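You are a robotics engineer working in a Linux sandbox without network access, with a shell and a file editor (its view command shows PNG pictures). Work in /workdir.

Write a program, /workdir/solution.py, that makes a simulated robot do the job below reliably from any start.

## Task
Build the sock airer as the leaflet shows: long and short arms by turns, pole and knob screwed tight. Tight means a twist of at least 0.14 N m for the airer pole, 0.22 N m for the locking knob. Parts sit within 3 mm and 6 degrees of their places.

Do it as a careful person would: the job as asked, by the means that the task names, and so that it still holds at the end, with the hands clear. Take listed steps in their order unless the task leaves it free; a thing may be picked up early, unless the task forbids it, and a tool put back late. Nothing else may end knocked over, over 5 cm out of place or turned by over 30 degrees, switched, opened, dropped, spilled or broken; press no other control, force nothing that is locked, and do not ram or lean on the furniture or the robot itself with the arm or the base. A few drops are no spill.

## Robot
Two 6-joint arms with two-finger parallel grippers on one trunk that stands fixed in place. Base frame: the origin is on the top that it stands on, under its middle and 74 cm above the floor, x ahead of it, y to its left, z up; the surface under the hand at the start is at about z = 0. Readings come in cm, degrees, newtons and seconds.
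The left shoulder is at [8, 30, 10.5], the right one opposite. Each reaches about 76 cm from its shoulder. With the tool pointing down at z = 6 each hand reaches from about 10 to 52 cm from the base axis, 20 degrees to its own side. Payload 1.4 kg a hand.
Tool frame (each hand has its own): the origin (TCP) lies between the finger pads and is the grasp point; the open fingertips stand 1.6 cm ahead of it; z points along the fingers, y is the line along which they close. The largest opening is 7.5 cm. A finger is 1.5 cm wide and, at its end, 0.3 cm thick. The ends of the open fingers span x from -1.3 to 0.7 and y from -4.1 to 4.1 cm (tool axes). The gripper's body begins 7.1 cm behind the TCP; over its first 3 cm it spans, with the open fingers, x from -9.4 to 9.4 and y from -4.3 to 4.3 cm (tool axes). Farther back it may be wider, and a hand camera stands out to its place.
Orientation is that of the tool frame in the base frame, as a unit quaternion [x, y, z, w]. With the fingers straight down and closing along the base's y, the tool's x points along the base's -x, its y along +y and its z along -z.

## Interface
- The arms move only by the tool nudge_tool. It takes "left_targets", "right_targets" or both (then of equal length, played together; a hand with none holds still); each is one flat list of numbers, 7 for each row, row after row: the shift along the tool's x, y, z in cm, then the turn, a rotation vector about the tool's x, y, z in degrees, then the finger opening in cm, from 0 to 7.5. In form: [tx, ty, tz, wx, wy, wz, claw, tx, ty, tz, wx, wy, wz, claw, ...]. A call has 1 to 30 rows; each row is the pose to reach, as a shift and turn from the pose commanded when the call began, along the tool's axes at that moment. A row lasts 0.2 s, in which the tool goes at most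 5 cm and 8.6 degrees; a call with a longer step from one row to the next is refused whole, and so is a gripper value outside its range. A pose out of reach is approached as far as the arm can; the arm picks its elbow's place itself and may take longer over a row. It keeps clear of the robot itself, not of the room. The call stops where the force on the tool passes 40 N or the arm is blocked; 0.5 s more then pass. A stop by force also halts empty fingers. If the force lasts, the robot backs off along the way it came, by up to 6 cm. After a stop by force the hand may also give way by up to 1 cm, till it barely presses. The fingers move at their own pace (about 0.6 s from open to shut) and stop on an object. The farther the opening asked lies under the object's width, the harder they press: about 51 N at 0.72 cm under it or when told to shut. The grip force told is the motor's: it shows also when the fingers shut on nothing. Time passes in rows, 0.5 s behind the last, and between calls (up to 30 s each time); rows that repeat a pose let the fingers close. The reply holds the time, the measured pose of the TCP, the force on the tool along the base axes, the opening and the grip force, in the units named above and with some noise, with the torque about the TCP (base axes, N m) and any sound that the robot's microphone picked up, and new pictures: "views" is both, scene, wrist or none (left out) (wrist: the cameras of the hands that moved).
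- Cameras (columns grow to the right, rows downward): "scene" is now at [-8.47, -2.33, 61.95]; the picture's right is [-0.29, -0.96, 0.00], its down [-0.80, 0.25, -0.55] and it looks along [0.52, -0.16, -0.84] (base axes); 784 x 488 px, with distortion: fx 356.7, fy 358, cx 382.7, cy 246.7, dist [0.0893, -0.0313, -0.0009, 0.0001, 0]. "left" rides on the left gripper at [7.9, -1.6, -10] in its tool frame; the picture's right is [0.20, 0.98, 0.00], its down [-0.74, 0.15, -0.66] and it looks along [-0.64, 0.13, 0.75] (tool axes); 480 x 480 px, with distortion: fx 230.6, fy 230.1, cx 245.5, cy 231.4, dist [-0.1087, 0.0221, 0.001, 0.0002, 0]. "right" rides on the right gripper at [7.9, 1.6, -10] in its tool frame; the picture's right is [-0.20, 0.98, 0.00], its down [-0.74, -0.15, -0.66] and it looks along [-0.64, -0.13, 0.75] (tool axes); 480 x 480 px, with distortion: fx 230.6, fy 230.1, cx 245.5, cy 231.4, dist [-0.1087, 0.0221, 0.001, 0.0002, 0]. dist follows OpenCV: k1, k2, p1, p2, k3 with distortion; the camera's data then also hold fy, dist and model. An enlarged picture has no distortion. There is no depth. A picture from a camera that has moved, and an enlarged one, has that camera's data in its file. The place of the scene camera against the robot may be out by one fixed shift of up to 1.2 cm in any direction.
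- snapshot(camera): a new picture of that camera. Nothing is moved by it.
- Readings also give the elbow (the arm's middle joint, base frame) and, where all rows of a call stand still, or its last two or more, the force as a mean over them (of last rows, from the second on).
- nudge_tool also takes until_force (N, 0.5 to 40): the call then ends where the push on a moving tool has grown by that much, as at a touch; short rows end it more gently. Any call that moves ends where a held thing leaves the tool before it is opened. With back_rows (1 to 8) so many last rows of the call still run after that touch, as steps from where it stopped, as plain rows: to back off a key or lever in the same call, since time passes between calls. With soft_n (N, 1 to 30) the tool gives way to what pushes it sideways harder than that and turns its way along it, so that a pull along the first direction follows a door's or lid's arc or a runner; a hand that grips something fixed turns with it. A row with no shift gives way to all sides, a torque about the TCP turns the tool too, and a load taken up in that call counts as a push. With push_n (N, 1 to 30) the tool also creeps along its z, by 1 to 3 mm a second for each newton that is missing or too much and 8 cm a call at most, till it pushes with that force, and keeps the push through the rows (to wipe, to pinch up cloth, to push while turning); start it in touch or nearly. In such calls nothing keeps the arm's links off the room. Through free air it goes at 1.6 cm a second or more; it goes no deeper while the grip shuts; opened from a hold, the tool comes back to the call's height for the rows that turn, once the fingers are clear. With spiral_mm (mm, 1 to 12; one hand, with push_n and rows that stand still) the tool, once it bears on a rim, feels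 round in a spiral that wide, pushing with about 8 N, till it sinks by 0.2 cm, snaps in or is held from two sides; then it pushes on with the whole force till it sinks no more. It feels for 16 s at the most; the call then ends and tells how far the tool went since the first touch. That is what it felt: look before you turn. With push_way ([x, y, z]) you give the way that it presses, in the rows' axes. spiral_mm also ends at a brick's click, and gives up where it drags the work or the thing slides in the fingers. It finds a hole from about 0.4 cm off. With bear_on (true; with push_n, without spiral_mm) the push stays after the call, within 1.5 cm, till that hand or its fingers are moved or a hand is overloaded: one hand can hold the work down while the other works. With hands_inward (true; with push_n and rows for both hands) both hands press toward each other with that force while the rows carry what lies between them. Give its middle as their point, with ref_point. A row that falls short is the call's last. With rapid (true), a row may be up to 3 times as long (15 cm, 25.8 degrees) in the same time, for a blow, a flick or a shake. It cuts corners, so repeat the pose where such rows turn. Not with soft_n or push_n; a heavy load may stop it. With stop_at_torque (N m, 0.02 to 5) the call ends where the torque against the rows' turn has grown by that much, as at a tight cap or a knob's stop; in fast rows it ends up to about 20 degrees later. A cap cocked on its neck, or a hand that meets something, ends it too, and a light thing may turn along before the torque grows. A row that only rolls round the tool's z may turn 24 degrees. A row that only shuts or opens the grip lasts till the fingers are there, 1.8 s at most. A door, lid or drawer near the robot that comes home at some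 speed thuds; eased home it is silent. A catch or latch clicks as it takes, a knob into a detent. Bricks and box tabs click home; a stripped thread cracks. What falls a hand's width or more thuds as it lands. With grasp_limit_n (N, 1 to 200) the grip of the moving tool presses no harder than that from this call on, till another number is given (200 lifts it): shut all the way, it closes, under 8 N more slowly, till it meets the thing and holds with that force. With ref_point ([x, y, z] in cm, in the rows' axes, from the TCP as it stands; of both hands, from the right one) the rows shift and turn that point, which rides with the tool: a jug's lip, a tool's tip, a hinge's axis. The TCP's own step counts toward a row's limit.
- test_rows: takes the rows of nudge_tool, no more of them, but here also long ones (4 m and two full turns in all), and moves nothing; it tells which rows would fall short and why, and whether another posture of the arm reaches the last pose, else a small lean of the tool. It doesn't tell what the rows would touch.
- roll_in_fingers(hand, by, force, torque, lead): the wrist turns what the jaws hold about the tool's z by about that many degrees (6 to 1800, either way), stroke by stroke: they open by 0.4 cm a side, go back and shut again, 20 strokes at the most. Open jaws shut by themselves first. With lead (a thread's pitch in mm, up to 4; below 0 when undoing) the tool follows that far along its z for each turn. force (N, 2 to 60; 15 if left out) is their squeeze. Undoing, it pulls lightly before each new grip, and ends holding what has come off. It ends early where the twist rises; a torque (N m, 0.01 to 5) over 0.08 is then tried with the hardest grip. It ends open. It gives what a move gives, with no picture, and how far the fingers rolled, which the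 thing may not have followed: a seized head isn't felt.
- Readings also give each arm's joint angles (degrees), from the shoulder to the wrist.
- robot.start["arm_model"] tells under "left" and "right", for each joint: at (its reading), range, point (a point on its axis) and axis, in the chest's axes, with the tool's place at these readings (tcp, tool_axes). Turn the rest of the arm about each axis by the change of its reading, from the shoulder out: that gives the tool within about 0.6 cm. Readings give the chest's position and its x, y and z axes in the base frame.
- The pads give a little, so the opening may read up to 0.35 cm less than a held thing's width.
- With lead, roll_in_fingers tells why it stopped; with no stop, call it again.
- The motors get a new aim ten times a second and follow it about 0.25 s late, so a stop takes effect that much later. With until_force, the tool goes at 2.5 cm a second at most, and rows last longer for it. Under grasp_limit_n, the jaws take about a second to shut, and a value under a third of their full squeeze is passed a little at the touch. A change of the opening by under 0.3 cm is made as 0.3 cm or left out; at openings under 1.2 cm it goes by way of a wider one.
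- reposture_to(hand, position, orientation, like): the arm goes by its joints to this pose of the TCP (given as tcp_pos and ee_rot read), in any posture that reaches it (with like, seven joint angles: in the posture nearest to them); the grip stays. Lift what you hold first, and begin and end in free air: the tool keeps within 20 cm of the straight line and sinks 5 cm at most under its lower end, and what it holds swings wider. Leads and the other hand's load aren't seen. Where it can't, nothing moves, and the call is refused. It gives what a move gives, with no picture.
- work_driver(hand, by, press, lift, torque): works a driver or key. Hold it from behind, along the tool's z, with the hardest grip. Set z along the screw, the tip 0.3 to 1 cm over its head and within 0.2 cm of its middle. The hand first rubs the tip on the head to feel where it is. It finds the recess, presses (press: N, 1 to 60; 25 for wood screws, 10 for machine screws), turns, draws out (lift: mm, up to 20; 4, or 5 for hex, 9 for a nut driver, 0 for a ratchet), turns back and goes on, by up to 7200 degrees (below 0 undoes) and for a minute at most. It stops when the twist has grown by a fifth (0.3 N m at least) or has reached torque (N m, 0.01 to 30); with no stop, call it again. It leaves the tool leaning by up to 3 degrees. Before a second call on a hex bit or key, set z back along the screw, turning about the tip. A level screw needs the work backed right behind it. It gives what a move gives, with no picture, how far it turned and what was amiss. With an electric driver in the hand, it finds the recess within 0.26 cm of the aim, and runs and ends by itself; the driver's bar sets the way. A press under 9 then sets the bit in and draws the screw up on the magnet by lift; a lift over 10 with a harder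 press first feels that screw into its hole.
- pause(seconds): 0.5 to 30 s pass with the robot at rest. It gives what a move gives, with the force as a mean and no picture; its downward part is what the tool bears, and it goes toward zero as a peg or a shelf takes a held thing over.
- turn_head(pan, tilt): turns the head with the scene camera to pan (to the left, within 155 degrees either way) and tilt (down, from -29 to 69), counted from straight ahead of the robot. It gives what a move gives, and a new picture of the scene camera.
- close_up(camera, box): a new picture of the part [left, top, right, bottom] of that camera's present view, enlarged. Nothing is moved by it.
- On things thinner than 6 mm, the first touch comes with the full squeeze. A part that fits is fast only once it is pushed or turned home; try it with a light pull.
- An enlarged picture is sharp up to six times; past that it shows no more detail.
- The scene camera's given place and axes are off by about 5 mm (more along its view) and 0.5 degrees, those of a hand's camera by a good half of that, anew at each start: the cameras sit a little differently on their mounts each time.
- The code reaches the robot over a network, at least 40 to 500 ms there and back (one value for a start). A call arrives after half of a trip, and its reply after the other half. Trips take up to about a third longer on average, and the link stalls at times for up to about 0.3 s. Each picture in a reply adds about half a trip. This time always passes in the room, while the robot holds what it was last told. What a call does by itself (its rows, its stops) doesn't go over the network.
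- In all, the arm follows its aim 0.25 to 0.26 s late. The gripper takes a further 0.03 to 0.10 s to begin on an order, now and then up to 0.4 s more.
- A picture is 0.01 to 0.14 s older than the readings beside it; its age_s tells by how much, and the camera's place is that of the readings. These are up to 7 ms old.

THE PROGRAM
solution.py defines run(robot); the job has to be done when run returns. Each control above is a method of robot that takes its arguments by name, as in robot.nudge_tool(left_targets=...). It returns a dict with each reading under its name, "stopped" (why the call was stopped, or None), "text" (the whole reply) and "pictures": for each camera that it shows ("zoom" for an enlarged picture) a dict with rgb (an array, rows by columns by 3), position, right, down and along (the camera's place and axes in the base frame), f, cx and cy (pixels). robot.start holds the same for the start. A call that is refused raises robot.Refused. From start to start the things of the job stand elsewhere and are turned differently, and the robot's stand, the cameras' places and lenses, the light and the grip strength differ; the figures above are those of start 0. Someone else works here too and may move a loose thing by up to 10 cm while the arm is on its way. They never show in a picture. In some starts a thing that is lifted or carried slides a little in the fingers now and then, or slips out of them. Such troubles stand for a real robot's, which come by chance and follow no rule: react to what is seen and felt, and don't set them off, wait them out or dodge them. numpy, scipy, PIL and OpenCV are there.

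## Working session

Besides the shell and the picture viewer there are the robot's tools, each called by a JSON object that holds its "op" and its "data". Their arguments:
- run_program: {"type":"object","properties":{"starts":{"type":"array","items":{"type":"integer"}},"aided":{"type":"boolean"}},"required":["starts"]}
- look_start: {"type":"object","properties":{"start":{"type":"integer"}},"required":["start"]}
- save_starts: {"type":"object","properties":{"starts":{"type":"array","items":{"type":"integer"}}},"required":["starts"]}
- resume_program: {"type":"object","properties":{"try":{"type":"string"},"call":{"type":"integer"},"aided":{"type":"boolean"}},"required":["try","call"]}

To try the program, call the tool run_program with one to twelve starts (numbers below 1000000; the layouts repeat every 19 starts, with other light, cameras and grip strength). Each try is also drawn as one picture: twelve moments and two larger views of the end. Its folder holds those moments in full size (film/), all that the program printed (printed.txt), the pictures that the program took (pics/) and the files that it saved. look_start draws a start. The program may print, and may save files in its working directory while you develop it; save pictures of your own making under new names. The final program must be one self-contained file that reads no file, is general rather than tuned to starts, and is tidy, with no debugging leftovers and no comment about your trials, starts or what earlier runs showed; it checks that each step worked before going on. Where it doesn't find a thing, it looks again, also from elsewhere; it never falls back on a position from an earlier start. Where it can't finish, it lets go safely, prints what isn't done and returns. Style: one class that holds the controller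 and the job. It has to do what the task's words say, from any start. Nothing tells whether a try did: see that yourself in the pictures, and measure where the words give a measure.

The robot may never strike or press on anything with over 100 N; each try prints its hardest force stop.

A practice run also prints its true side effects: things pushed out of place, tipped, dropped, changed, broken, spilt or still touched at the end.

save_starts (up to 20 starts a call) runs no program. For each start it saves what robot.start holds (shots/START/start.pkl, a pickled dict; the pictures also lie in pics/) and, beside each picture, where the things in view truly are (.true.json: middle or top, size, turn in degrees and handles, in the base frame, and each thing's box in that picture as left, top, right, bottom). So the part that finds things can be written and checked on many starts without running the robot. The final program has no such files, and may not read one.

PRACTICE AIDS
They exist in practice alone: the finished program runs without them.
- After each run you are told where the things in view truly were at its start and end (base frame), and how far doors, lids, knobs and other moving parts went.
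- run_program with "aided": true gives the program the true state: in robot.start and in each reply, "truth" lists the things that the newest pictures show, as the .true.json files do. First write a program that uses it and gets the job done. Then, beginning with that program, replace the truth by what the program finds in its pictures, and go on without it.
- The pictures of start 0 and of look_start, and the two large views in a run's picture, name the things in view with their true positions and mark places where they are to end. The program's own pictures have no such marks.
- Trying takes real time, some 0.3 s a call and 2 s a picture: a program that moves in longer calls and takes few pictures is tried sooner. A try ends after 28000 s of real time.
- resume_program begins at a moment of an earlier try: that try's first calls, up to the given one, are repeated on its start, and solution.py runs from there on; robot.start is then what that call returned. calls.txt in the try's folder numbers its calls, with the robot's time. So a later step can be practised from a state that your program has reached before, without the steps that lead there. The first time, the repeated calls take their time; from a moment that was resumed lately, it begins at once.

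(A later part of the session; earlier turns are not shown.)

```bash
cd /workdir/dev; cat p1_geometry.py
```

```text
"""Builds the sock airer: pole, hub, four long arms, four short arms, cover and knob.

The parts are found by fitting models of their edges to enlarged pictures. One Kalman filter
holds the poses of all parts and the errors of the arms and cameras, so every look also
calibrates the robot. Lengths are in cm; angles are in degrees unless they are rotation vectors.
"""
from contextlib import suppress
from copy import copy
from itertools import islice, product, takewhile
from types import SimpleNamespace

import cv2
import numpy as np
from numpy.linalg import inv, norm
from scipy.spatial import ConvexHull, cKDTree
from scipy.spatial.distance import cdist
from scipy.spatial.transform import Rotation

HANDS = ("left", "right")
OTHER = {"left": "right", "right": "left"}
JOINTS = [0, 1, 3, 4, 5, 6]
AHEAD = [0.0, 25.0, 73.0, 82.0, 90.0, 0.0]
UP = np.array([0.0, 0.0, 1.0])
OPEN = 7.5
CORE = 48
# The shares of its edges at which a part counts as seen, and as seen beyond doubt.
SEEN, SURE = 0.62, 0.75

# The bench (x and y) within its walls, and spheres (x, y, z, radius) round the head's post.
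BENCH = np.array([[-12.0, -92.0], [70.0, 46.0]])
POST = np.vstack([[0, 0, 0, 6], np.linspace([0, 0, 4, 4], [-16, 0, 56, 4], 12), [-12, 0, 62, 9]])
# Where the hands wait, and where they go to look for something: position and heading.
PARKS = {"left": ((33, 37, 19), 10), "right": ((-10, -66, 17), -114)}
OUTLOOKS = [("right", (36, -52, 14), 35), ("left", (42, 14, 13), -60),
            ("right", (14, -58, 14), -20), ("left", (22, 10, 13), -50)]
# How many of an arm's spheres, the last ones, stand for its links, and how many of those for its lower end.
LINKS, STUMP = 19, 12

# Heights on the parts, from each part's underside.
FOOT_BOSS, FOOT_TOP = 3.4, 4.56
POLE_SHOULDER, POLE_NECK, POLE_TOP = 13.0, 17.64, 18.84
HUB_SILL, HUB_TOP = 2.15, 3.14
COVER_FLANGE, COVER_TOP = 0.31, 1.22
KNOB_TOP = 3.1
# An arm's origin is the top of its root end; x runs along it.
ARM_BAR, ARM_TAB, ARM_WIDTH = 1.185, 3.08, 0.862
ARM_LENGTH = {"long": 14.185, "short": 10.75}
ARM_ROOT = 1.26
RACK_TOP = 4.2


def handling(point, depth, width, gape, tilts, base, seat, rim, clear, aside, tip=(0, 0, 0)):
    """The pads take a part round point, depth ahead of the TCP, opened to gape and at one of the tilts.
    It sits on its base at the height seat. Its tip meets the rim of its place this far over the seat,
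    and is brought there at the height clear, the hand turned by aside from its line of reach."""
    return SimpleNamespace(**locals())


ARM = handling((4.8, 0, -0.6), 0.6, 0.88, 2.6, (30, 35), "hub", HUB_SILL + ARM_BAR, 2.885, 4.5, 32,
               tip=(0.39, 0, -ARM_TAB))
HANDLING = {
    "pole": handling((0, 0, 12.0), 0.0, 2.5, 6.5, (35,), "foot", FOOT_BOSS, 1.16, 3.5, 50),
    "hub": handling((0, 0, 1.7), 0.7, 5.75, OPEN, (35, 30, 40), "pole", POLE_SHOULDER, 4.64, 7.0, -13),
    "long": ARM,
    "short": ARM,
    "cover": handling((0, 0, 1.38), 0.9, 3.0, 4.5, (35, 30, 40), "pole", 16.45, 1.19, 3.6, -13),
    "knob": handling((0, 0, 2.25), 0.9, 3.35, 6.0, (40, 36), "pole", 17.68, 1.16, 2.4, 40),
}
# Other ways to hold the round parts: height of the pads, depth, width, least and greatest tilt from above.
SPARE_HOLDS = {
    "pole": [(height, 0.9, 2.5, 50, 130) for height in (1.5, 5.0, 8.5, 12.0)],
    "hub": [(1.6, 0.7, 5.75, 0, 180)],
    "cover": [(1.38, 0.9, 3.0, 0, 40), (0.15, 1.0, 5.78, 140, 180)],
    "knob": [(2.25, 0.9, 3.35, 0, 130), (0.65, 1.1, 2.18, 140, 180)],
}
# What it costs to set a part down and take it anew, to hand it over, and to have no plan for a better hold.
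RETAKE, HANDOVER, NO_PLAN = 3, 5, 12
# Pitch in cm, and the twist in N m that counts as tight.
THREADS = {"pole": (0.125, 0.14), "knob": (0.1, 0.22)}
ARMS = [f"{kind} {k}" for kind in ("long", "short") for k in range(1, 5)]
ORDER = ["pole", "hub", *ARMS, "cover", "knob"]


# ---------------------------------------------------------------- poses

def unit(v):
    return v / norm(v, axis=-1, keepdims=True)


def rot(vector):
    return cv2.Rodrigues(np.asarray(vector, float))[0]


def pose(rotation=None, position=(0, 0, 0)):
    m = np.eye(4)
    if rotation is not None:
        m[:3, :3] = rotation
    m[:3, 3] = position
    return m


def shift(x=0.0, y=0.0, z=0.0):
    return pose(None, (x, y, z))


def turn(axis, degrees):
    return pose(rot(np.eye(3)["xyz".index(axis)] * np.radians(degrees)))


def from_step(step):
    """Pose from a rotation vector and a shift."""
    return pose(rot(step[:3]), step[3:])


def to_step(m):
    return np.r_[Rotation.from_matrix(m[:3, :3]).as_rotvec(), m[:3, 3]]


def apply(m, points):
    return np.asarray(points, float) @ m[:3, :3].T + m[:3, 3]


def adjoint(m):
    r = m[:3, :3]
    return np.block([[r, 0 * r], [np.cross(m[:3, 3], r.T).T, r]])


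def heading(m):
    return np.degrees(np.arctan2(m[1, 0], m[0, 0]))


def lean(m):
    return np.degrees(np.arccos(np.clip(m[2, 2], -1, 1)))


def wrap(angle, period=360.0):
    return (angle + period / 2) % period - period / 2


def upright(position, yaw=0.0):
    return shift(*position) @ turn("z", yaw)


def pointing(position, direction):
    """A frame whose z axis has this direction."""
    return pose(Rotation.align_vectors([direction], [UP])[0].as_matrix(), position)


def tool_pose(position, yaw, tilt):
    """Fingers down, swung forward by tilt toward the heading yaw, closing across it."""
    return upright(position, yaw) @ turn("y", 180 - tilt)


def tool_yaw(m):
    return np.degrees(np.arctan2(-m[0, 1], m[1, 1]))


def arc(start, axis, degrees, rise=0.0):
    """Poses that take start round the z axis of the frame axis."""
    count = int(abs(degrees) // 6) + 1
    return [axis @ upright((0, 0, rise * t), degrees * t) @ inv(axis) @ start
            for t in np.arange(1, count + 1) / count]


def between(a, b, t):
    spin = to_step(inv(a) @ b)[:3]
    return pose(a[:3, :3] @ rot(spin * t), a[:3, 3] + t * (b[:3, 3] - a[:3, 3]))


# How an arm lies in its pocket while nothing holds it down.
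SAG = shift(0.06, 0, 0.07) @ turn("y", 2)


# ---------------------------------------------------------------- models of the parts
# A shape has edge samples (point, tangent, normals of both faces) and convex solids (planes).

def hull(points):
    return np.unique(np.round(ConvexHull(points).equations, 6), axis=0)


def box(x, y, z):
    return hull([[a, b, c] for a in x for b in y for c in z])


def circle(count):
    a = np.arange(count) * 2 * np.pi / count
    return np.c_[np.cos(a), np.sin(a)]


def loft(outline, profile):
    """A solid made by scaling an outline along a profile of (scale, z)."""
    v = np.array([[[s * x, s * y, z] for x, y in outline] for s, z in profile])
    after = np.roll(v, -1, 1)
    side = unit(np.cross(after[:-1] - v[:-1], v[1:] - v[:-1]))
    cap = np.zeros_like(v[:1]) + UP
    faces = np.concatenate([-cap, side, cap])
    lines = np.vstack([np.dstack([v, after, faces[:-1], faces[1:]]).reshape(-1, 12),
                       np.dstack([v[:-1], v[1:], side, np.roll(side, 1, 1)]).reshape(-1, 12)])
    counts = np.maximum(1, np.round(norm(lines[:, 3:6] - lines[:, :3], axis=1) / 0.14).astype(int))
    t = np.concatenate([(np.arange(n) + 0.5) / n for n in counts])[:, None]
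    lines = np.repeat(lines, counts, 0)
    run = lines[:, 3:6] - lines[:, :3]
    edges = np.hstack([lines[:, :3] + t * run, unit(run), lines[:, 6:]])
    return edges, hull(v[:, ::1 + len(outline) // 24].reshape(-1, 3))


def lathe(*profile):
    return loft(circle(64), profile)


def rounded(radius, z, fillet):
    return [(radius - fillet * (1 - np.cos(a)), z - fillet * (1 - np.sin(a)))
            for a in np.radians([0, 25, 50, 75])]


def part_of(piece, low=-np.inf, high=np.inf):
    edges, solid = piece
    return edges[(edges[:, 2] > low + 1e-6) & (edges[:, 2] < high - 1e-6)], solid


def bore(radius, z):
    edges = part_of(lathe((radius, z - 0.1), (radius, z)), low=z - 0.01)[0]
    edges[:, 6:9] *= -1
    return edges, None


def make_shape(pieces, colour, fillet=0.0, period=0):
    """period is the turn about z after which the part looks the same (0: round, 360: never).
    cloud holds points near the surface; sketch has CORE points inside and then the outermost ones."""
    edges = np.vstack([e for e, _ in pieces])
    solids = [s for _, s in pieces if s is not None]
    low, high = edges[:, :3].min(0), edges[:, :3].max(0)
    grid = np.stack(np.meshgrid(*map(np.linspace, low + 0.1, high - 0.1, (2 + (high - low) / 0.45).astype(int))), -1)
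    rng = np.random.default_rng(0)
    grid = rng.permutation(grid.reshape(-1, 3))
    outermost = edges[np.unique((edges[:, :3] / (high - low) @ rng.normal(size=(3, 70))).argmax(0)), :3]
    depth = np.min([(grid @ planes[:, :3].T + planes[:, 3]).max(1) for planes in solids], 0)
    return SimpleNamespace(edges=edges, solids=solids, colour=colour, fillet=fillet, period=period,
                           cloud=grid[np.abs(depth + 0.15) < 0.3],
                           sketch=np.vstack([grid[depth <= np.percentile(depth[depth < 0], 70)][:CORE], outermost]),
                           middle=(low + high) / 2, radius=norm(edges[:, :3] - (low + high) / 2, axis=1).max())


def prism(outline, width):
    """An outline in x and z, drawn out along y."""
    edges, planes = loft(outline, [(1, -width / 2), (1, width / 2)])
    stand = turn("x", 90)[:3, :3].T
    return (edges.reshape(-1, 4, 3) @ stand).reshape(-1, 12), np.c_[planes[:, :3] @ stand, planes[:, 3]]


def slab(x, z, width):
    return prism([(x[0], z[0]), (x[1], z[0]), (x[1], z[1]), (x[0], z[1])], width)


def hub_shape():
    half, radius, pocket = 0.497, 2.888, 2.083
    rim = np.sqrt(radius ** 2 - half ** 2)
    tooth = np.array([[half / np.tan(np.pi / 8), half], [rim, half], radius * circle(16)[1],
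                      turn("z", 45)[:2, :2] @ [rim, -half]])
    sill = np.array([[pocket, -half], [rim, -half], [rim, half], [pocket, half]])
    pieces = [part_of(lathe((1.219, HUB_SILL), (1.219, HUB_TOP)), low=HUB_SILL), bore(0.629, HUB_TOP)]
    outline = []
    for k in range(8):
        spin = turn("z", 45 * k)[:2, :2].T
        outline += list(tooth[1:] @ spin)
        pieces.append(part_of(loft(tooth @ spin, [(1, HUB_SILL), (1, HUB_TOP)]), low=HUB_SILL))
        pieces.append((part_of(loft(sill @ spin, [(1, 2), (1, HUB_SILL)]), low=HUB_SILL - 0.01)[0], None))
    pieces.append(part_of(loft(outline, [(1, 0), (1, HUB_SILL)]), high=HUB_SILL))
    return make_shape(pieces, "dark", fillet=0.016, period=45)


def arm_shape(length, colour):
    tab = [(0, 0), (0, 0.15 - ARM_TAB), (0.15, -ARM_TAB), (0.637, -ARM_TAB), (0.787, 0.15 - ARM_TAB)]
    lip = [(length, 0.68), (length - 0.475, 0.68), (length - 0.99, 0)]
    bar = [(0, 0), (0, -ARM_BAR), (length, -ARM_BAR), (length, 0)]
    edges = prism(tab + [(0.787, -ARM_BAR), bar[2]] + lip, ARM_WIDTH)[0]
    solids = [(edges[:0], prism(outline, ARM_WIDTH)[1]) for outline in (tab + [(0.787, 0)], bar, [bar[3]] + lip)]
    return make_shape([(edges, None), *solids], colour, fillet=0.036, period=360)


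def make_shapes():
    lobes = circle(48) * (1 - 0.0325 * (1 - np.cos(np.arange(48) * np.pi / 3)))[:, None]
    return {
        "foot": make_shape([
            lathe((8.217, 0), (8.497, 0.28), *rounded(8.497, 1.325, 0.3), (1.59, 2.36)),
            lathe((1.59, 2.36), *rounded(1.59, FOOT_BOSS, 0.15)),
            lathe((0.392, FOOT_BOSS), (0.392, FOOT_TOP - 0.127), (0.265, FOOT_TOP))], "white"),
        "pole": make_shape([
            lathe((1.254, 0), *rounded(1.254, POLE_SHOULDER, 0.11)),
            lathe((0.6, POLE_SHOULDER), (0.6, POLE_NECK - 0.12), (0.48, POLE_NECK)),
            lathe((0.278, POLE_NECK), (0.278, POLE_TOP - 0.1), (0.18, POLE_TOP))], "white"),
        "cover": make_shape([
            lathe((2.888, 0), (2.888, COVER_FLANGE)),
            lathe((1.494, COVER_FLANGE), (1.494, COVER_TOP)), bore(0.629, COVER_TOP)], "white", fillet=0.018),
        "knob": make_shape([
            lathe((1.088, 0), (1.088, 1.564)),
            loft(lobes, [(1.762, 1.564), *rounded(1.762, 2.815, 0.273), (0.8, 3.055), (0.1, KNOB_TOP)])],
            "blue", period=45),
        "hub": hub_shape(),
        "long": arm_shape(ARM_LENGTH["long"], "blue"),
        "short": arm_shape(ARM_LENGTH["short"], "white"),
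        "rack": make_shape([slab((0.7, 10.4), (0, 1), 19.2), slab((2.3, 3.0), (1, 3.1), 17.2),
                            slab((8.8, 9.5), (1, 3.1), 17.2)], "wood", period=360),
        "board": make_shape([slab((-4, 4), (0, 0.8), 22)], "wood", period=360),
        "leaflet": make_shape([prism([(0, 0.3), (0.5, 0), (15.6, 26.2), (15.1, 26.5)], 42),
                               (np.zeros((0, 12)), slab((0.5, 19.3), (0, 0.3), 42)[1])], "paper", period=360),
    }


def gripper_solids(opening):
    """The fingers and the gripper's body in the tool frame, a little oversize."""
    finger = np.array([[0.9, -0.05, 1.8], [-1.0, -0.05, 1.8], [0.9, 0.35, 1.8], [-1.0, 0.35, 1.8],
                       [0.5, 2.7, -4.6], [0.9, -0.05, -6.6], [0.9, 2.7, -6.6], [-6.5, -0.05, -6.6],
                       [-4.5, 2.7, -6.6]]) + [0, opening / 2, 0]
    return [hull(finger), hull(finger * [1, -1, 1]), box((-9, 0.9), (-5, 5), (-16, -5.9))]


def gripper_spheres(opening, camera):
    """Spheres round the fingers (the first 20), the gripper's body and its camera, in the tool frame."""
    finger = np.array([[0.4, 0.15, 1.3, 0.3], [-0.5, 0.15, 1.3, 0.3], [0.2, 0.3, 0.2, 0.5], [-1.0, 0.3, 0.1, 0.5],
                       [0, 0.6, -1.3, 0.8], [-1.7, 0.6, -1.4, 0.8], [-0.4, 1.0, -3.2, 1.2], [-2.7, 1.0, -3.4, 1.2],
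                       [-0.7, 1.2, -5.2, 1.5], [-3.8, 1.2, -5.4, 1.5]]) + [0, opening / 2, 0, 0]
    body = [[x, y, -8.3, 2.0] for x in (-7.3, -4.3, -1.0) for y in (-3.2, 0, 3.2)]
    stalk = np.linspace([*camera + [0.3, 0, -0.5], 1.9], [1.0, 0, -12.5, 1.3], 4)
    return np.vstack([finger, finger * [1, -1, 1, 1], body, stalk, [-4.4, 0, -12.3, 3.2], [-4.4, 0, -16.6, 3.3]])


def placed(m, spheres):
    return np.c_[apply(m, spheres[:, :3]), spheres[:, 3]]


def clearance(some, others):
    """The gap from each of some spheres to the nearest of the others."""
    return (cdist(some[:, :3], others[:, :3]) - others[:, 3]).min(1) - some[:, 3]


def make_holds(kind):
    """All ways to hold a part, each with the tool's pose on it. From a proper one it can be fitted."""
    how, holds = HANDLING[kind], []

    def add(pads, depth, width, gape, cost, proper=False):
        holds.append(SimpleNamespace(pose=pads @ shift(z=-depth), depth=depth, width=width, gape=gape,
                                     cost=cost, proper=proper))

    for rank, tilt in enumerate(how.tilts):
        for yaw in range(0, 360, 360 if kind in ARM_LENGTH else 45 if kind == "hub" else 15):
            add(tool_pose(how.point, yaw, tilt), how.depth, how.width, how.gape, rank / 10, proper=True)
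    for height, depth, width, least, most in SPARE_HOLDS.get(kind, ()):
        for tilt, yaw in product({*range(least, most + 1, 10)}, range(0, 360, 15)):
            for sign in (1, -1) if tilt % 180 else (1,):
                add(tool_pose((0, 0, height), yaw, sign * tilt), depth, width, min(width + 1.7, OPEN),
                    0.2 * (sign < 0))
    if kind in ARM_LENGTH:
        stations = [x for x in (2.0, 4.4, 6.5, 8.2, 9.0, 12.0) if x < ARM_LENGTH[kind] - 1.7]
        for x, roll, yaw, tilt in product(stations, range(0, 360, 90), (0, 180), (-30, -15, 0, 15, 30, 42)):
            width, thickness = (ARM_BAR, ARM_WIDTH) if roll % 180 else (ARM_WIDTH, ARM_BAR)
            add(shift(x, 0, -ARM_BAR / 2) @ turn("x", roll) @ tool_pose((0, 0, 0), yaw, tilt),
                1.72 - thickness / 2 + 0.5 * np.tan(np.radians(abs(tilt))), width, width + 1.8,
                abs(tilt) / 100 + abs(x - 6.5) / 30)
    return holds


def lowest(shape, m):
    return apply(m, shape.edges[::3, :3])[:, 2].min()


def laid(shape, lie):
    """The part in this attitude on the bench, its middle over the origin."""
    return shift(*-apply(lie, shape.middle)[:2], -lowest(shape, lie)) @ lie


def tumbles(kind):
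    """The attitudes in which a part comes to rest, the upright one first."""
    if kind in ARM_LENGTH:
        slope = np.degrees(1 / (ARM_LENGTH[kind] - 0.5))
        return [turn("y", (ARM_TAB - ARM_BAR) * slope), turn("x", 90), turn("x", -90),
                turn("y", -0.68 * slope) @ turn("x", 180)]
    return [turn("y", tilt) for tilt in
            {"pole": (0, 90), "hub": (0, 180, 90), "cover": (0, 180), "knob": (0, 180, 90, 69)}[kind]]


def turnovers(kind):
    """Turns of a part about its centre that give the attitudes for which it is easily mistaken."""
    if kind in ARM_LENGTH:
        spins = [turn("x", roll) for roll in range(0, 360, 45)]
    else:
        spins = [np.eye(4)] + [turn(axis, tilt) for axis in "xy" for tilt in (-30, 30)]
    return [turn("y", flip) @ spin for flip in (0, 180) for spin in spins]


# ---------------------------------------------------------------- pictures

def camera_pose(picture):
    axes = np.c_[picture["right"], picture["down"], picture["along"]]
    return pose(Rotation.from_matrix(axes).as_matrix(), picture["position"])


def project(picture, points):
    """Pixels of points given in the camera's frame."""
    depth = np.maximum(points[..., 2], 0.1)
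    x, y = points[..., 0] / depth, points[..., 1] / depth
    if "dist" in picture:
        k1, k2, p1, p2, _ = picture["dist"]
        r2 = np.minimum(x * x + y * y, 3)
        gain = 1 + k1 * r2 + k2 * r2 * r2
        x, y = (x * gain + 2 * p1 * x * y + p2 * (r2 + 2 * x * x),
                y * gain + p1 * (r2 + 2 * y * y) + 2 * p2 * x * y)
    return np.stack([picture["f"] * x + picture["cx"], picture.get("fy", picture["f"]) * y + picture["cy"]], -1)


def hidden(planes, eye, points):
    """Which lines of sight pass through a convex solid."""
    rays = points - eye
    slope = rays @ planes[:, :3].T
    cross = -(planes[:, :3] @ eye + planes[:, 3]) / np.where(np.abs(slope) < 1e-9, 1e-9, slope)
    enter = np.where(slope <= -1e-9, cross, 0).max(1, initial=0)
    leave = np.where(slope > -1e-9, cross, 1).min(1, initial=1)
    return (leave - enter) * norm(rays, axis=1) > 0.12


def contour(shape, seen_from, picture, screens=()):
    """Points and tangents of the edges that show. seen_from: the part in the camera's frame;
    screens: (solids, their frame in the camera's) of whatever may be in front."""
    eye = inv(seen_from)[:3, 3]
    e = shape.edges
    sight = eye - e[:, :3]
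    front, back = (sight * e[:, 6:9]).sum(1) > 0, (sight * e[:, 9:]).sum(1) > 0
    sharp = (e[:, 6:9] * e[:, 9:]).sum(1) < 0.75
    keep = np.flatnonzero((front != back) | (sharp & front))
    local = apply(seen_from, e[keep, :3])
    pixels = project(picture, local)
    inside = (local[:, 2] > 1) & (pixels > 4).all(1) & (pixels < np.array(picture["rgb"].shape[1::-1]) - 5).all(1)
    keep, pixels = keep[inside], pixels[inside]
    for solids, frame in [(shape.solids, seen_from), *screens]:
        back_to = inv(frame)
        points = apply(back_to @ seen_from, e[keep, :3])
        for planes in solids:
            shown = ~hidden(planes, back_to[:3, 3], points)
            keep, pixels, points = keep[shown], pixels[shown], points[shown]
    keep = keep[np.unique(np.round(pixels / 3) @ [1, 4096], return_index=True)[1]]
    e, sight = e[keep], sight[keep]
    bisector = e[:, 6:9] + e[:, 9:]
    graze = unit(np.cross(e[:, 3:6], sight))
    graze *= np.sign((graze * bisector).sum(1, keepdims=True))
    outward = np.where((front != back)[keep, None], graze, unit(bisector))
    inset = outward - 2 * bisector / np.maximum((bisector ** 2).sum(1, keepdims=True), 2)
    return e[:, :3] + shape.fillet * sharp[keep, None] * inset, e[:, 3:6]


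def outline_pixels(points, tangents, seen_from, picture):
    """Pixels of edge points, their normals, and how they move along those with the part's pose."""
    local = apply(seen_from, points)
    pixels = project(picture, local)
    slopes = np.stack([project(picture, local + 1e-3 * a) - pixels for a in seen_from[:3, :3].T], 2) / 1e-3
    along = unit(np.einsum("nij,nj->ni", slopes, tangents) + 1e-9)
    normals = np.c_[-along[:, 1], along[:, 0]]
    pull = np.einsum("ni,nij->nj", normals, slopes)
    return pixels, normals, np.c_[np.cross(points, pull), pull]


def rarity(normals):
    """Weights for edge points that make the few across a slender part count as much as the many along it."""
    weights = (normals @ inv(normals.T @ normals + 8 * np.eye(2)) * normals).sum(1)
    return weights / weights.sum()


def find_edges(image, pixels, normals, reach):
    """Offset to the likeliest edge along each normal, and whether there is one."""
    steps = np.arange(-reach - 3, reach + 4)
    aside = np.c_[-normals[:, 1], normals[:, 0]][:, None, None] * np.linspace(-3, 3, 5)[:, None]
    grid = pixels[:, None, None] + normals[:, None, None] * steps[:, None, None] + aside
    grid = grid.astype(np.float32).reshape(len(pixels), -1, 2)
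    strip = cv2.remap(image, grid[..., 0], grid[..., 1], cv2.INTER_LINEAR, borderMode=cv2.BORDER_REPLICATE)
    strip = strip.reshape(len(pixels), len(steps), 5, 3).mean(2)
    slope = norm(2 * (strip[:, 3:-1] - strip[:, 1:-3]) + strip[:, 4:] - strip[:, :-4], axis=2) / 8
    middle, steps = slope[:, 1:-1], steps[3:-3]
    peaks = (middle >= slope[:, :-2]) & (middle > slope[:, 2:]) & (middle > 2)
    merit = peaks * np.sqrt(middle) * np.exp(-0.5 * (steps / (0.6 * reach)) ** 2)
    best, rows = merit.argmax(1), np.arange(len(pixels))
    before, top, after = (slope[rows, best + k] for k in range(3))
    fine = np.clip(0.5 * (before - after) / np.minimum(before - 2 * top + after, -1e-6), -0.5, 0.5)
    return steps[best] + fine, merit[rows, best] > 0


def edge_distances(rgb):
    """For each of 12 directions, every pixel's distance to an edge that runs that way."""
    smooth = cv2.GaussianBlur(rgb, (0, 0), 1.2)
    dx, dy = cv2.Sobel(smooth, cv2.CV_16S, 1, 0), cv2.Sobel(smooth, cv2.CV_16S, 0, 1)
    edges = cv2.Canny(dx, dy, 14, 28, L2gradient=True) > 0
    channel = np.hypot(dx, dy).argmax(2)[..., None]
    angle = np.arctan2(np.take_along_axis(dy, channel, 2), np.take_along_axis(dx, channel, 2))[..., 0]
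    return np.stack([cv2.distanceTransform(
        np.uint8(~(edges & (np.abs(np.sin(angle - k * np.pi / 12)) < 0.26))), cv2.DIST_L2, 3) for k in range(12)])


def search_pose(points, tangents, seen_from, spread, picture):
    """Annealed random search for the step (in the part's frame, within the covariance spread)
    that lays the edges onto the picture's. Gives that step and its merit."""
    if "distances" not in picture:
        picture["distances"] = edge_distances(picture["rgb"])
    distances, rng = picture["distances"], np.random.default_rng(0)
    normals = outline_pixels(points, tangents, seen_from, picture)[1]
    chosen = np.searchsorted(np.cumsum(rarity(normals)), (np.arange(150) + 0.5) / 150)
    points, normals = points[chosen], normals[chosen]
    direction = np.round(np.arctan2(normals[:, 1], normals[:, 0]) / (np.pi / 12)).astype(int) % 12
    root = np.linalg.cholesky(spread + 1e-9 * np.eye(6))
    size = np.array(distances.shape[:0:-1])

    def pixels(trials):
        steps = trials @ root.T
        moved = points @ Rotation.from_rotvec(steps[:, :3]).as_matrix().transpose(0, 2, 1) + steps[:, None, 3:]
        return project(picture, apply(seen_from, moved))

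    sway = (pixels(0.01 * np.eye(6)) - pixels(np.zeros((1, 6)))).reshape(6, -1) / 0.01
    sway = sway @ sway.T / len(points)
    blur = max(np.sqrt(np.trace(sway)) / 5, 2)
    trials = 1.3 * rng.normal(size=(1500, 6))
    while True:
        at = np.round(pixels(trials)).astype(int)
        clipped = np.clip(at, 0, size - 1)
        gap = distances[direction, clipped[..., 1], clipped[..., 0]]
        merit = ((at == clipped).all(2) / (1 + (gap / blur) ** 2)).mean(1) - 0.003 * (trials ** 2).sum(1)
        best = trials[np.argsort(-merit)[:60]]
        if blur < 1.6:
            return root @ best[0], merit.max()
        blur *= 0.84
        jitter = np.linalg.cholesky(inv(6 * np.eye(6) + sway / (0.6 * blur) ** 2))
        trials = np.vstack([best, np.repeat(best, 12, 0) + rng.normal(size=(720, 6)) @ jitter.T])


def colour_maps(rgb):
    """How much each pixel looks like wood and like each colour of the things."""
    def ramp(values, low, high):
        return np.clip((values - low) / (high - low), 0, 1)

    smooth = cv2.GaussianBlur(rgb.astype(np.float32), (0, 0), 0.6)
    warmth = (smooth[..., 0] - smooth[..., 2]) / (smooth[..., 0] + smooth[..., 2] + 10)
    brown, light = warmth >= min(0.25, np.percentile(warmth, 90)), smooth.mean(2)
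    warmth += 0.4 - np.median(warmth[brown])
    wood, blue = ramp(warmth, 0.18, 0.28), ramp(-warmth, 0.05, 0.2)
    grey, pale = 1 - wood - blue, ramp(light / np.median(light[brown]), 0.8, 1.05)
    return {"wood": wood, "blue": blue, "white": grey * pale, "dark": grey * (1 - pale),
            "paper": grey * ramp(light / np.percentile(light, 98.5), 0.72, 0.85)}


def bench_map(wood):
    """The pixels within the outline of the large wooden areas."""
    outlines = cv2.findContours(np.uint8(wood > 0.5), cv2.RETR_EXTERNAL, cv2.CHAIN_APPROX_SIMPLE)[0]
    large = [outline for outline in outlines if cv2.contourArea(outline) > 0.015 * wood.size]
    mask = np.zeros(wood.shape, np.uint8)
    return cv2.fillConvexPoly(mask, cv2.convexHull(np.vstack(large)), 1) if large else mask


def sample(image, pixels):
    at = np.round(pixels).astype(int)
    clipped = np.clip(at, 0, np.array(image.shape[::-1]) - 1)
    return image[clipped[..., 1], clipped[..., 0]] * (at == clipped).all(-1)


def likeness(picture, inside, around, sketches):
    """For sketches in the camera's frame: the mean of one map over each and of another round it."""
    pixels = project(picture, sketches)
    ways = circle(12)
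    corners = np.take_along_axis(pixels, (pixels @ ways.T).argmax(1)[..., None], 1)
    corners += ways * (1.5 + picture["f"] * 0.4 / sketches[:, :1, 2:])
    sides = np.roll(corners, 1, 1) - corners
    ring = np.mean([sample(around, corners + t * sides) for t in (0.1, 0.3, 0.5, 0.7, 0.9)], 0)
    return sample(inside, pixels[:, :CORE]).mean(1) + np.average(ring, 1, norm(sides, axis=2))


def kind_of(name):
    return name.split()[0]


def sigmas(tilt, yaw, across, height):
    """Standard deviations of a pose, as a step."""
    return np.r_[np.radians([tilt, tilt, yaw]), across, across, height]


class Setback(Exception):
    """A step did not work out."""
```

```bash
cd /workdir/dev; cat p2_core.py
```

```text
class SockAirer:
    """The robot's controller and the job."""

    SLACK = sigmas(0.2, 0.2, 0.07, 0.07)

    def __init__(self, robot):
        self.robot = robot
        self.now = robot.start
        self.lenses = dict(robot.start["pictures"])
        self.shapes = make_shapes()
        self.holds = {kind: make_holds(kind) for kind in HANDLING}
        self.parts = {}
        self.seats = {}
        self.done = set()
        self.refuted = []
        self.slots = {}
        self.x = np.zeros(0)
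        self.cov = np.zeros((0, 0))
        self.arms = {}
        for hand in HANDS:
            self.add_arm(hand)
        self.add_state("scene", sigmas(0.5, 0.5, 0.8, 1.0))
        self.first_cov = self.cov.copy()
        self.stances = self.sample_stances()

    # ------------------------------------------------------------ the arms' geometry

    def add_arm(self, hand):
        """Sets up an arm and its errors. These may be large, but nearly cancel at the fingertips straight ahead."""
        model, chest = self.now["arm_model"][hand], np.array(self.now["chest position"])
        arm = self.arms[hand] = SimpleNamespace(
            zero=np.array(model["at"])[JOINTS], limits=np.array(model["range"])[JOINTS],
            points=np.array(model["point"])[JOINTS] + chest, axes=unit(np.array(model["axis"])[JOINTS]),
            tool=pose(Rotation.from_matrix(np.transpose(model["tool_axes"])).as_matrix(), model["tcp"] + chest),
            angles=np.array(AHEAD), read=self.read_pose(hand), grip=OPEN, hold=None, barred=[])
        arm.limits[2, 0] = 20
        arm.unfolded = self.unfold(hand, arm.tool)
        arm.senses = np.sign(wrap(self.unfold(hand, self.forward(hand, arm.zero + 5)[0]) - arm.unfolded))
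        arm.mount = inv(arm.read) @ camera_pose(self.lenses[hand])
        self.add_state(hand + " base", sigmas(0.8, 0.5, 4, 4))
        self.add_state(hand + " joints", np.radians([0.7, 0.7, 1, 3.5, 3, 3]))
        self.add_state(hand + " gains", np.full(6, 0.007))
        self.add_state(hand + " slack", self.SLACK)
        self.add_state(hand + " mount", sigmas(0.3, 0.3, 0.15, 0.25))
        tips = adjoint(inv(self.forward(hand, arm.angles)[0]))[3:] @ self.frame(hand)[1]
        self.cov = self.solve(self.x, tips, np.eye(3) / 0.55 ** 2, np.zeros(3))
        arm.angles = np.array(self.now[hand + "_joint angles"])[JOINTS]

    def read_pose(self, hand):
        return pose(Rotation.from_quat(self.now[hand + "_ee_rot"]).as_matrix(), self.now[hand + "_tcp_pos"])

    def forward(self, hand, angles):
        """The tool's pose at these joint angles, and the joints' points and axes."""
        arm, chain, points, axes = self.arms[hand], np.eye(4), [], []
        for point, axis, angle in zip(arm.points, arm.axes, np.radians(angles - arm.zero)):
            points.append(apply(chain, point))
            axes.append(chain[:3, :3] @ axis)
            spin = rot(axis * angle)
            chain = chain @ pose(spin, point - spin @ point)
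        return chain @ arm.tool, np.array(points), np.array(axes)

    def joint_errors(self, hand, angles):
        return (np.degrees(self.state(hand + " joints"))
                + self.state(hand + " gains") * (angles - self.arms[hand].zero))

    def unfold(self, hand, tools):
        """The joints' angles for tool poses, each but for a constant; NaN where a pose is out of reach.
        Points in the plane of the arm are complex numbers."""
        arm = self.arms[hand]
        base, shoulder, elbow, knuckle = arm.points[:4]
        yaw, roll = apply(inv(arm.tool), arm.points[4:])

        def wrist_of(tool):
            place = tool[..., :3, :] @ [*roll[:2], yaw[2], 1] - base
            outward = unit(place * [1, 1, 0])
            across = np.cross(UP, outward)
            pivot = np.cross(across, tool[..., :3, 2])
            plane = outward + 1j * UP
            return plane, across, pivot, (place * plane).sum(-1), (unit(pivot) * plane).sum(-1)

        plane, _, _, place, facing = wrist_of(arm.tool)
        shoulder, elbow, knuckle = (np.array([shoulder, elbow, knuckle]) - base) @ plane
        upper, fore, last = abs(elbow - shoulder), abs(knuckle - elbow), (place - knuckle) / facing
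        plane, across, pivot, place, facing = wrist_of(tools)
        span = place - last * facing - shoulder
        cosine = (abs(span) ** 2 - upper ** 2 - fore ** 2) / (2 * upper * fore)
        bend = np.arccos(np.where(abs(cosine) < 1, cosine, np.nan))
        rise = np.angle(span) + np.arctan2(fore * np.sin(bend), upper + fore * np.cos(bend))
        x, y, z = np.moveaxis(tools[..., :3, :3], -1, 0)
        return np.degrees(np.stack([
            np.arctan2(plane[..., 1].real, plane[..., 0].real), -rise, bend, rise - bend - np.angle(facing),
            np.arctan2(norm(pivot, axis=-1), (across * z).sum(-1)),
            -np.arctan2((pivot * y).sum(-1), (pivot * x).sum(-1))], -1))

    def inverse(self, hand, goals):
        """Joint readings that truly put the tool at poses, and the degrees left to the nearest limit."""
        arm = self.arms[hand]
        goals = inv(self.base_error(hand)) @ goals @ inv(from_step(self.state(hand + " slack")))
        middle = arm.limits.mean(1)
        angles = middle + wrap((self.unfold(hand, goals) - arm.unfolded) * arm.senses + arm.zero - middle)
        angles -= self.joint_errors(hand, angles) / (1 + self.state(hand + " gains"))
        room = np.minimum(angles - arm.limits[:, 0], arm.limits[:, 1] - angles).min(-1)
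        return np.nan_to_num(angles), np.nan_to_num(room, nan=-90.0)

    def sample_stances(self, count=150000):
        """Random poses between the arms that the left hand can take up."""
        rng = np.random.default_rng(0)
        tools = np.tile(np.eye(4), (count, 1, 1))
        tools[:, :3, :3] = Rotation.random(count, random_state=rng).as_matrix()
        tools[:, :3, 3] = rng.uniform((12, -16, 7), (50, 24, 36), (count, 3))
        return tools[np.minimum(*(self.inverse("left", tools @ shift(z=-back))[1] for back in (0, 8))) > 8]

    def base_error(self, hand):
        base = shift(*self.arms[hand].points[0])
        return base @ from_step(self.state(hand + " base")) @ inv(base)

    def bearing(self, hand, position):
        offset = np.asarray(position)[:2] - self.arms[hand].points[0, :2]
        return np.degrees(np.arctan2(offset[1], offset[0]))

    # ------------------------------------------------------------ the filter

    def add_state(self, name, sigma):
        """Starts a block of six unknowns afresh."""
        if name not in self.slots:
            self.slots[name] = slice(len(self.x), len(self.x) + 6)
            self.x, self.cov = np.pad(self.x, (0, 6)), np.pad(self.cov, (0, 6))
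        at = self.slots[name]
        self.x[at] = self.cov[at] = self.cov[:, at] = 0
        self.loosen(name, sigma)

    def loosen(self, name, sigma, axes=np.eye(4)):
        """Adds doubt to a block; for a part it may be given in other axes that ride on it."""
        at, root = self.slots[name], adjoint(axes) * sigma
        if name in self.parts and not self.parts[name].shape.period:
            root[2] = 0
        self.cov[at, at] += root @ root.T

    def belief(self):
        return self.x.copy(), self.cov.copy(), dict(self.slots), {n: copy(p) for n, p in self.parts.items()}

    def believe(self, belief):
        self.x, self.cov, self.slots, self.parts = belief

    def state(self, name):
        return self.x[self.slots[name]]

    def put(self, name, parent, relative, sigma=np.zeros(6)):
        """Notes a part as standing free (parent None), in a hand or on another part."""
        self.parts[name] = SimpleNamespace(shape=self.shapes[kind_of(name)], parent=parent, pose=relative)
        self.add_state(name, sigma)

    def forget(self, name):
        """Drops what is known of a part, and of those on it."""
        del self.parts[name]
        self.done.discard(name)
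        for other in [other for other, part in self.parts.items() if part.parent == name]:
            self.forget(other)

    def frame(self, name):
        """True pose of a hand, camera or part, and its twist for each unknown."""
        twists = np.zeros((6, len(self.x)))
        if name is None:
            return np.eye(4), twists
        if name in HANDS:
            arm, base = self.arms[name], self.base_error(name)
            tool, points, axes = self.forward(name, arm.angles + self.joint_errors(name, arm.angles))
            joints = adjoint(base) @ np.vstack([axes.T, np.cross(points, axes).T])
            twists[:, self.slots[name + " base"]] = adjoint(base @ shift(*arm.points[0]))
            twists[:, self.slots[name + " joints"]] = joints
            twists[:, self.slots[name + " gains"]] = joints * np.radians(arm.angles - arm.zero)
            before, own = base @ tool @ inv(self.forward(name, arm.angles)[0]) @ arm.read, name + " slack"
        elif name == "scene camera":
            before, own = camera_pose(self.lenses["scene"]), "scene"
        elif name.endswith(" camera"):
            hand = name.split()[0]
            before, twists = self.frame(hand)
            before, own = before @ self.arms[hand].mount, hand + " mount"
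        else:
            before, twists = self.frame(self.parts[name].parent)
            before, own = before @ self.parts[name].pose, name
        result = before @ from_step(self.state(own))
        twists[:, self.slots[own]] = adjoint(result)
        return result, twists

    def where(self, name):
        return self.frame(name)[0]

    def relation(self, name, viewer):
        """A frame as seen from another, and its step (in its own axes) for each unknown."""
        (part, part_twists), (eye, eye_twists) = self.frame(name), self.frame(viewer)
        return inv(eye) @ part, adjoint(inv(part)) @ (part_twists - eye_twists)

    def solve(self, prior, slopes, weight, pull):
        """Kalman step for the evidence exp(pull.s - s.weight.s / 2) on the steps s = slopes (x - self.x)."""
        gain = self.cov @ slopes.T @ inv(np.eye(len(pull)) + weight @ slopes @ self.cov @ slopes.T)
        self.x = prior + gain @ (pull + weight @ slopes @ (self.x - prior))
        cov = self.cov - gain @ weight @ slopes @ self.cov
        return (cov + cov.T) / 2

    def screens(self, camera, name):
        """What may hide the part from the camera."""
        back = inv(self.where(camera + " camera"))
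        found = [(gripper_solids(self.now[h + "_opening"]), back @ self.where(h)) for h in HANDS]
        shape = self.parts[name].shape
        target = apply(back @ self.where(name), shape.middle)
        for other, part in self.parts.items():
            frame = back @ self.where(other)
            middle = apply(frame, part.shape.middle)
            nearest = target * np.clip(middle @ target / (target @ target), 0, 1)
            if other != name and norm(middle - nearest) < part.shape.radius + shape.radius:
                found.append((part.shape.solids, frame))
        return found

    def edges_of(self, name, camera, picture):
        seen_from = self.relation(name, camera + " camera")[0]
        return contour(self.parts[name].shape, seen_from, picture, self.screens(camera, name))

    def lock_on(self, camera, picture, names, prior):
        """Coarse search, part by part, for a start of the fine fit."""
        cov = self.cov
        for name in names:
            shape = self.parts[name].shape
            seen_from, slopes = self.relation(name, camera + " camera")
            spread = slopes @ self.cov @ slopes.T
            points, tangents = self.edges_of(name, camera, picture)
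            if len(points) < 25:
                continue
            sway = outline_pixels(points, tangents, seen_from, picture)[2]
            if np.percentile(((sway @ spread) * sway).sum(1), 80) < 1.5 ** 2:
                continue
            step, merit = search_pose(points, tangents, seen_from, spread, picture)
            if shape.period == 45 and spread[2, 2] > np.radians(8) ** 2:
                screens = self.screens(camera, name)
                narrow = np.diag([1, 1, np.radians(5) / np.sqrt(spread[2, 2]), 1, 1, 1])
                for yaw in (-18, -9, 0, 9, 18):
                    start = seen_from @ turn("z", yaw)
                    back = adjoint(turn("z", -yaw)) @ narrow
                    edges = contour(shape, start, picture, screens)
                    other, better = search_pose(*edges, start, back @ spread @ back.T, picture)
                    if better > merit:
                        step, merit = to_step(turn("z", yaw) @ from_step(other)), better
            weight = sway.T @ sway * 3 / len(sway)
            self.cov = self.solve(self.x, slopes, weight, weight @ step)
        self.cov = cov

    def fit(self, camera, picture, names, need=0.4):
        """Fits the parts to a picture. The first must match well enough, or nothing is changed.
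        Gives the share of each part's edges that was found."""
        prior, image = self.x.copy(), picture["rgb"].astype(np.float32)
        self.lock_on(camera, picture, names, prior)
        shares, cov, edges = dict.fromkeys(names, 0.0), self.cov, {}
        for lap, reach in enumerate((7, 5, 4, 4, 3, 3)):
            if lap in (0, 3):
                edges = {n: self.edges_of(n, camera, picture) for n in names
                         if lap == 0 or shares[n] > 0.6 * need}
                edges = {n: e for n, e in edges.items() if len(e[0]) >= 25}
            if names[0] not in edges:
                break
            slopes, weight, pull = [], np.zeros((6 * len(edges),) * 2), []
            for k, (name, (points, tangents)) in enumerate(edges.items()):
                seen_from, slope = self.relation(name, camera + " camera")
                pixels, normals, sway = outline_pixels(points, tangents, seen_from, picture)
                offsets, found = find_edges(image, pixels, normals, reach)
                blur = 0.4 ** 2 + (0.008 * norm(sway[:, 3:], axis=1)) ** 2
                trust = found / (1 + offsets ** 2 / (blur + (reach / 5) ** 2)) / blur * min(0.25, 40 / len(points))
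                shares[name] = rarity(normals) @ (found & (np.abs(offsets) < 0.6 + np.sqrt(blur)))
                weight[6 * k:6 * k + 6, 6 * k:6 * k + 6] = sway.T @ (trust[:, None] * sway)
                pull.append(sway.T @ (trust * offsets))
                slopes.append(slope)
            cov = self.solve(prior, np.vstack(slopes), weight, np.concatenate(pull))
        change = self.x - prior
        surprise = np.sqrt(change @ np.linalg.solve(self.cov + 1e-12 * np.eye(len(change)), change))
        self.note(camera, picture, shares, surprise)
        if names[0] not in edges or shares[names[0]] < need or surprise > 7 + len(edges):
            self.x = prior
            return {}
        self.cov = cov
        for name, part in self.parts.items():
            part.pose = part.pose @ from_step(self.state(name))
            self.x[self.slots[name]] = 0
        return {n: s for n, s in shares.items() if s >= need}

    def note(self, *what):
        pass

    def enlarge(self, camera, points, margin):
        """An enlarged picture round these points, or None where they are out of view."""
        lens = self.lenses[camera]
        local = apply(inv(self.where(camera + " camera")), np.atleast_2d(points))
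        pixels = project(lens, local)
        size = np.array(lens["rgb"].shape[1::-1])
        pad = lens["f"] * margin / np.maximum(local[:, 2:], 3)
        low, high = np.maximum((pixels - pad).min(0), 0), np.minimum((pixels + pad).max(0), size)
        if (high - low).min() < 12:
            return None
        half = np.maximum(high - low, size / 6) / 2
        middle = np.clip((low + high) / 2, half, size - half)
        window = [int(round(v)) for v in np.r_[middle - half, middle + half]]
        picture = self.robot.close_up(camera=camera, box=window)["pictures"]["zoom"]
        if camera in HANDS:
            self.arms[camera].read = camera_pose(picture) @ inv(self.arms[camera].mount)
        return picture

    def look(self, camera, names, points=None, margin=1.0, need=0.4):
        """Fits the parts to an enlarged picture of the points, or else of the whole first part."""
        if points is None:
            points = apply(self.where(names[0]), self.parts[names[0]].shape.edges[::20, :3])
        picture = self.enlarge(camera, points, margin)
        return {} if picture is None else self.fit(camera, picture, names, need)

    # ------------------------------------------------------------ moving

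    def take_readings(self, reply):
        self.now = reply
        for hand, arm in self.arms.items():
            angles = np.array(reply[hand + "_joint angles"])[JOINTS]
            travel = norm(angles - arm.angles)
            arm.angles, arm.read = angles, self.read_pose(hand)
            if travel > 0.15:
                keep, at = np.exp(-0.01 - travel / 50), self.slots[hand + " slack"]
                self.x[at] *= keep
                self.cov[at] *= keep
                self.cov[:, at] *= keep
                self.loosen(hand + " slack", self.SLACK * np.sqrt(1 - keep ** 2))

    def play(self, hand, postures, grip=None, **options):
        """Takes the arm through these joint readings, a row each. Tells whether a rise of the torque ended it."""
        arm = self.arms[hand]
        arm.grip = arm.grip if grip is None else grip
        start, reads = arm.read, [self.forward(hand, angles)[0] for angles in postures]
        for first in range(0, len(reads), 30):
            steps = [to_step(inv(start) @ read) for read in reads[first:first + 30]]
            targets = [round(float(v), 4) for step in steps for v in (*step[3:], *np.degrees(step[:3]), arm.grip)]
            start = reads[first + len(steps) - 1]
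            self.take_readings(self.robot.nudge_tool(**{hand + "_targets": targets}, **options))
            if self.now["stopped"]:
                if "torque" in self.now["stopped"] and "stop_at_torque" in options:
                    return True
                raise Setback(f"the {hand} arm was {self.now['stopped']}")
            if "out of reach" in self.now["text"] and norm((arm.read - start)[:3, 3]) > 1:
                arm.barred.append(postures[-1])
                raise Setback(f"the {hand} arm fell short")
        return False

    @staticmethod
    def pace(poses, speed, spin):
        """Places along a path (in counts of its legs) that lie a row apart, with a soft start and end."""
        steps = [to_step(inv(a) @ b) for a, b in zip(poses, poses[1:])]
        marks = np.cumsum([0] + [max(norm(s[3:]) / speed, np.degrees(norm(s[:3])) / spin, 1e-6) for s in steps])
        count = int(np.ceil(marks[-1] + (1.4 if marks[-1] > 0.6 else 0)))
        strides = np.minimum(1, 0.4 * np.minimum(np.arange(1, count + 1), np.arange(count, 0, -1)))
        return np.interp(np.cumsum(strides) / strides.sum() * marks[-1], marks, np.arange(len(poses)))

    def move(self, hand, *goals, speed=2.0, spin=7.5, **options):
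        """Takes the tool straight through true poses; speed and spin are for a row."""
        poses, rows = [self.where(hand), *goals], []
        for place in self.pace(poses, speed, spin):
            leg = min(int(place), len(goals) - 1)
            rows.append(between(poses[leg], poses[leg + 1], place - leg))
        postures, room = self.inverse(hand, np.array(rows))
        if room.min() < -2:
            raise Setback(f"the {hand} hand can't reach that far")
        return self.play(hand, postures, **options)

    def held(self, hand):
        return next((name for name, part in self.parts.items() if part.parent == hand), None)

    def gripper(self, hand, opening):
        return gripper_spheres(opening, self.arms[hand].mount[:3, 3])

    def body(self, hand, angles, opening, ignore=()):
        """Spheres round the gripper and what it holds, and then round the arm down to its base."""
        tool, points, _ = self.forward(hand, angles + self.joint_errors(hand, angles))
        near = self.gripper(hand, opening)
        if self.held(hand) not in (None, *ignore):
            part = self.parts[self.held(hand)]
            near = np.vstack([near, np.c_[apply(part.pose, part.shape.cloud[:60]), np.full(60, 0.3)]])
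        return placed(self.base_error(hand), np.vstack([
            placed(tool, near), [*points[4], 3.2], np.linspace([*points[3], 4.2], [*points[2], 4.6], 6),
            np.linspace([*points[2], 4.6], [*points[1], 4.6], 8), [*points[0], 5.5],
            [[points[0, 0], points[0, 1] + y, 0, 6] for y in (-6, 0, 6)]]))

    def gauge(self, hand, ignore=(), parked=False):
        """A function of a posture: the gaps from its spheres to all things, and to the bench.
        The other arm counts where it is, or where it will be once it is parked."""
        clouds = [apply(self.where(name), part.shape.cloud) for name, part in self.parts.items()
                  if name not in ignore and part.parent not in HANDS]
        things, other, robot = cKDTree(np.vstack([[0, 0, 0], *clouds]), balanced_tree=False), OTHER[hand], POST
        if other not in ignore:
            posture = self.inverse(other, tool_pose(*PARKS[other], 20))[0] if parked else self.arms[other].angles
            robot = np.vstack([POST, self.body(other, posture, self.now[other + "_opening"], ignore) + [0, 0, 0, 1.5]])

        def gaps(angles, opening):
            spheres = self.body(hand, angles, opening, ignore)
            at, radii = spheres[:, :3], spheres[:, 3]
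            near = np.min([things.query(at, distance_upper_bound=7.5)[0] - radii,
                           (BENCH[1] - at[:, :2]).min(1) - radii, clearance(spheres, robot) - 1.8], 0)
            near[:-LINKS] = np.minimum(near[:-LINKS], clearance(spheres[:-LINKS], spheres[-STUMP:]))
            return np.array([near, at[:, 2] - radii])
        return gaps

    def route(self, hand, end, opening):
        """Joint readings along a short, clear way to end. Only near its ends does the hand come close to things."""
        start, gaps, limits = self.arms[hand].angles, self.gauge(hand), self.arms[hand].limits
        ends = np.array([gaps(start, opening), gaps(end, opening)]) - 0.25
        growth = np.r_[np.full(ends.shape[-1] - LINKS, 0.05), np.zeros(LINKS)]
        rng = np.random.default_rng(len(self.arms[hand].barred))

        def free(angles):
            need = ends + norm([start, end] - angles, axis=1)[:, None, None] * growth
            return (gaps(angles, opening) >= np.minimum(need.min(0), margin)).all()

        def advance(tree, target):
            way = min(tree, key=lambda way: norm(way[-1] - target))
            line = np.linspace(way[-1], target, int(norm(target - way[-1]) / 2.5) + 2)[1:]
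            tree.append(way + list(takewhile(free, line)))
            return tree[-1]

        for margin, lap in product((2.8, 1.2, 0.1), range(500)):
            if lap == 0:
                trees = [[start]], [[end]]
            stray = rng.normal(size=6) * [15, 16, 20, 25, 15, 20] + [0, -8, -14, 0, 0, 0]
            target = np.clip(start + rng.uniform() * (end - start) + (lap / 100) ** 0.4 * stray, *(limits + [4, -4]).T)
            way = advance(trees[lap % 2], target)
            rest = advance(trees[1 - lap % 2], way[-1])
            if norm(rest[-1] - way[-1]) < 1e-6:
                break
        else:
            raise Setback(f"there is no clear way for the {hand} hand")
        path = np.array(way + rest[-2::-1])[::-1 if lap % 2 else 1]
        for _ in range(160 if lap else 0):
            first, last = np.sort(rng.integers(len(path), size=2))
            piece = path[first:last + 1]
            tauter = piece + (np.linspace(piece[0], piece[-1], len(piece)) - piece) * (rng.uniform(size=6) < 0.7)
            if all(map(free, rng.permutation(tauter[1:-1]))):
                piece[:] = tauter
        return path

    def travel(self, hand, goal, grip=None):
        """Takes the tool to a true pose round whatever is in the way."""
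        end, room = self.inverse(hand, goal)
        if room < 0:
            raise Setback(f"the {hand} hand can't reach that far")
        if grip is not None and abs(grip - self.arms[hand].grip) > 0.3:
            self.set_grip(hand, grip)
        path = self.route(hand, end, self.now[hand + "_opening"])
        places = self.pace([self.forward(hand, angles)[0] for angles in path], 3.2, 7.0)
        self.play(hand, np.transpose([np.interp(places, np.arange(len(path)), joint) for joint in path.T]))

    def set_grip(self, hand, opening, force=None):
        self.arms[hand].grip = opening
        options = {} if force is None else {"grasp_limit_n": force}
        self.take_readings(self.robot.nudge_tool(**{hand + "_targets": [0, 0, 0, 0, 0, 0, opening]}, **options))
        return self.now[hand + "_opening"]
```

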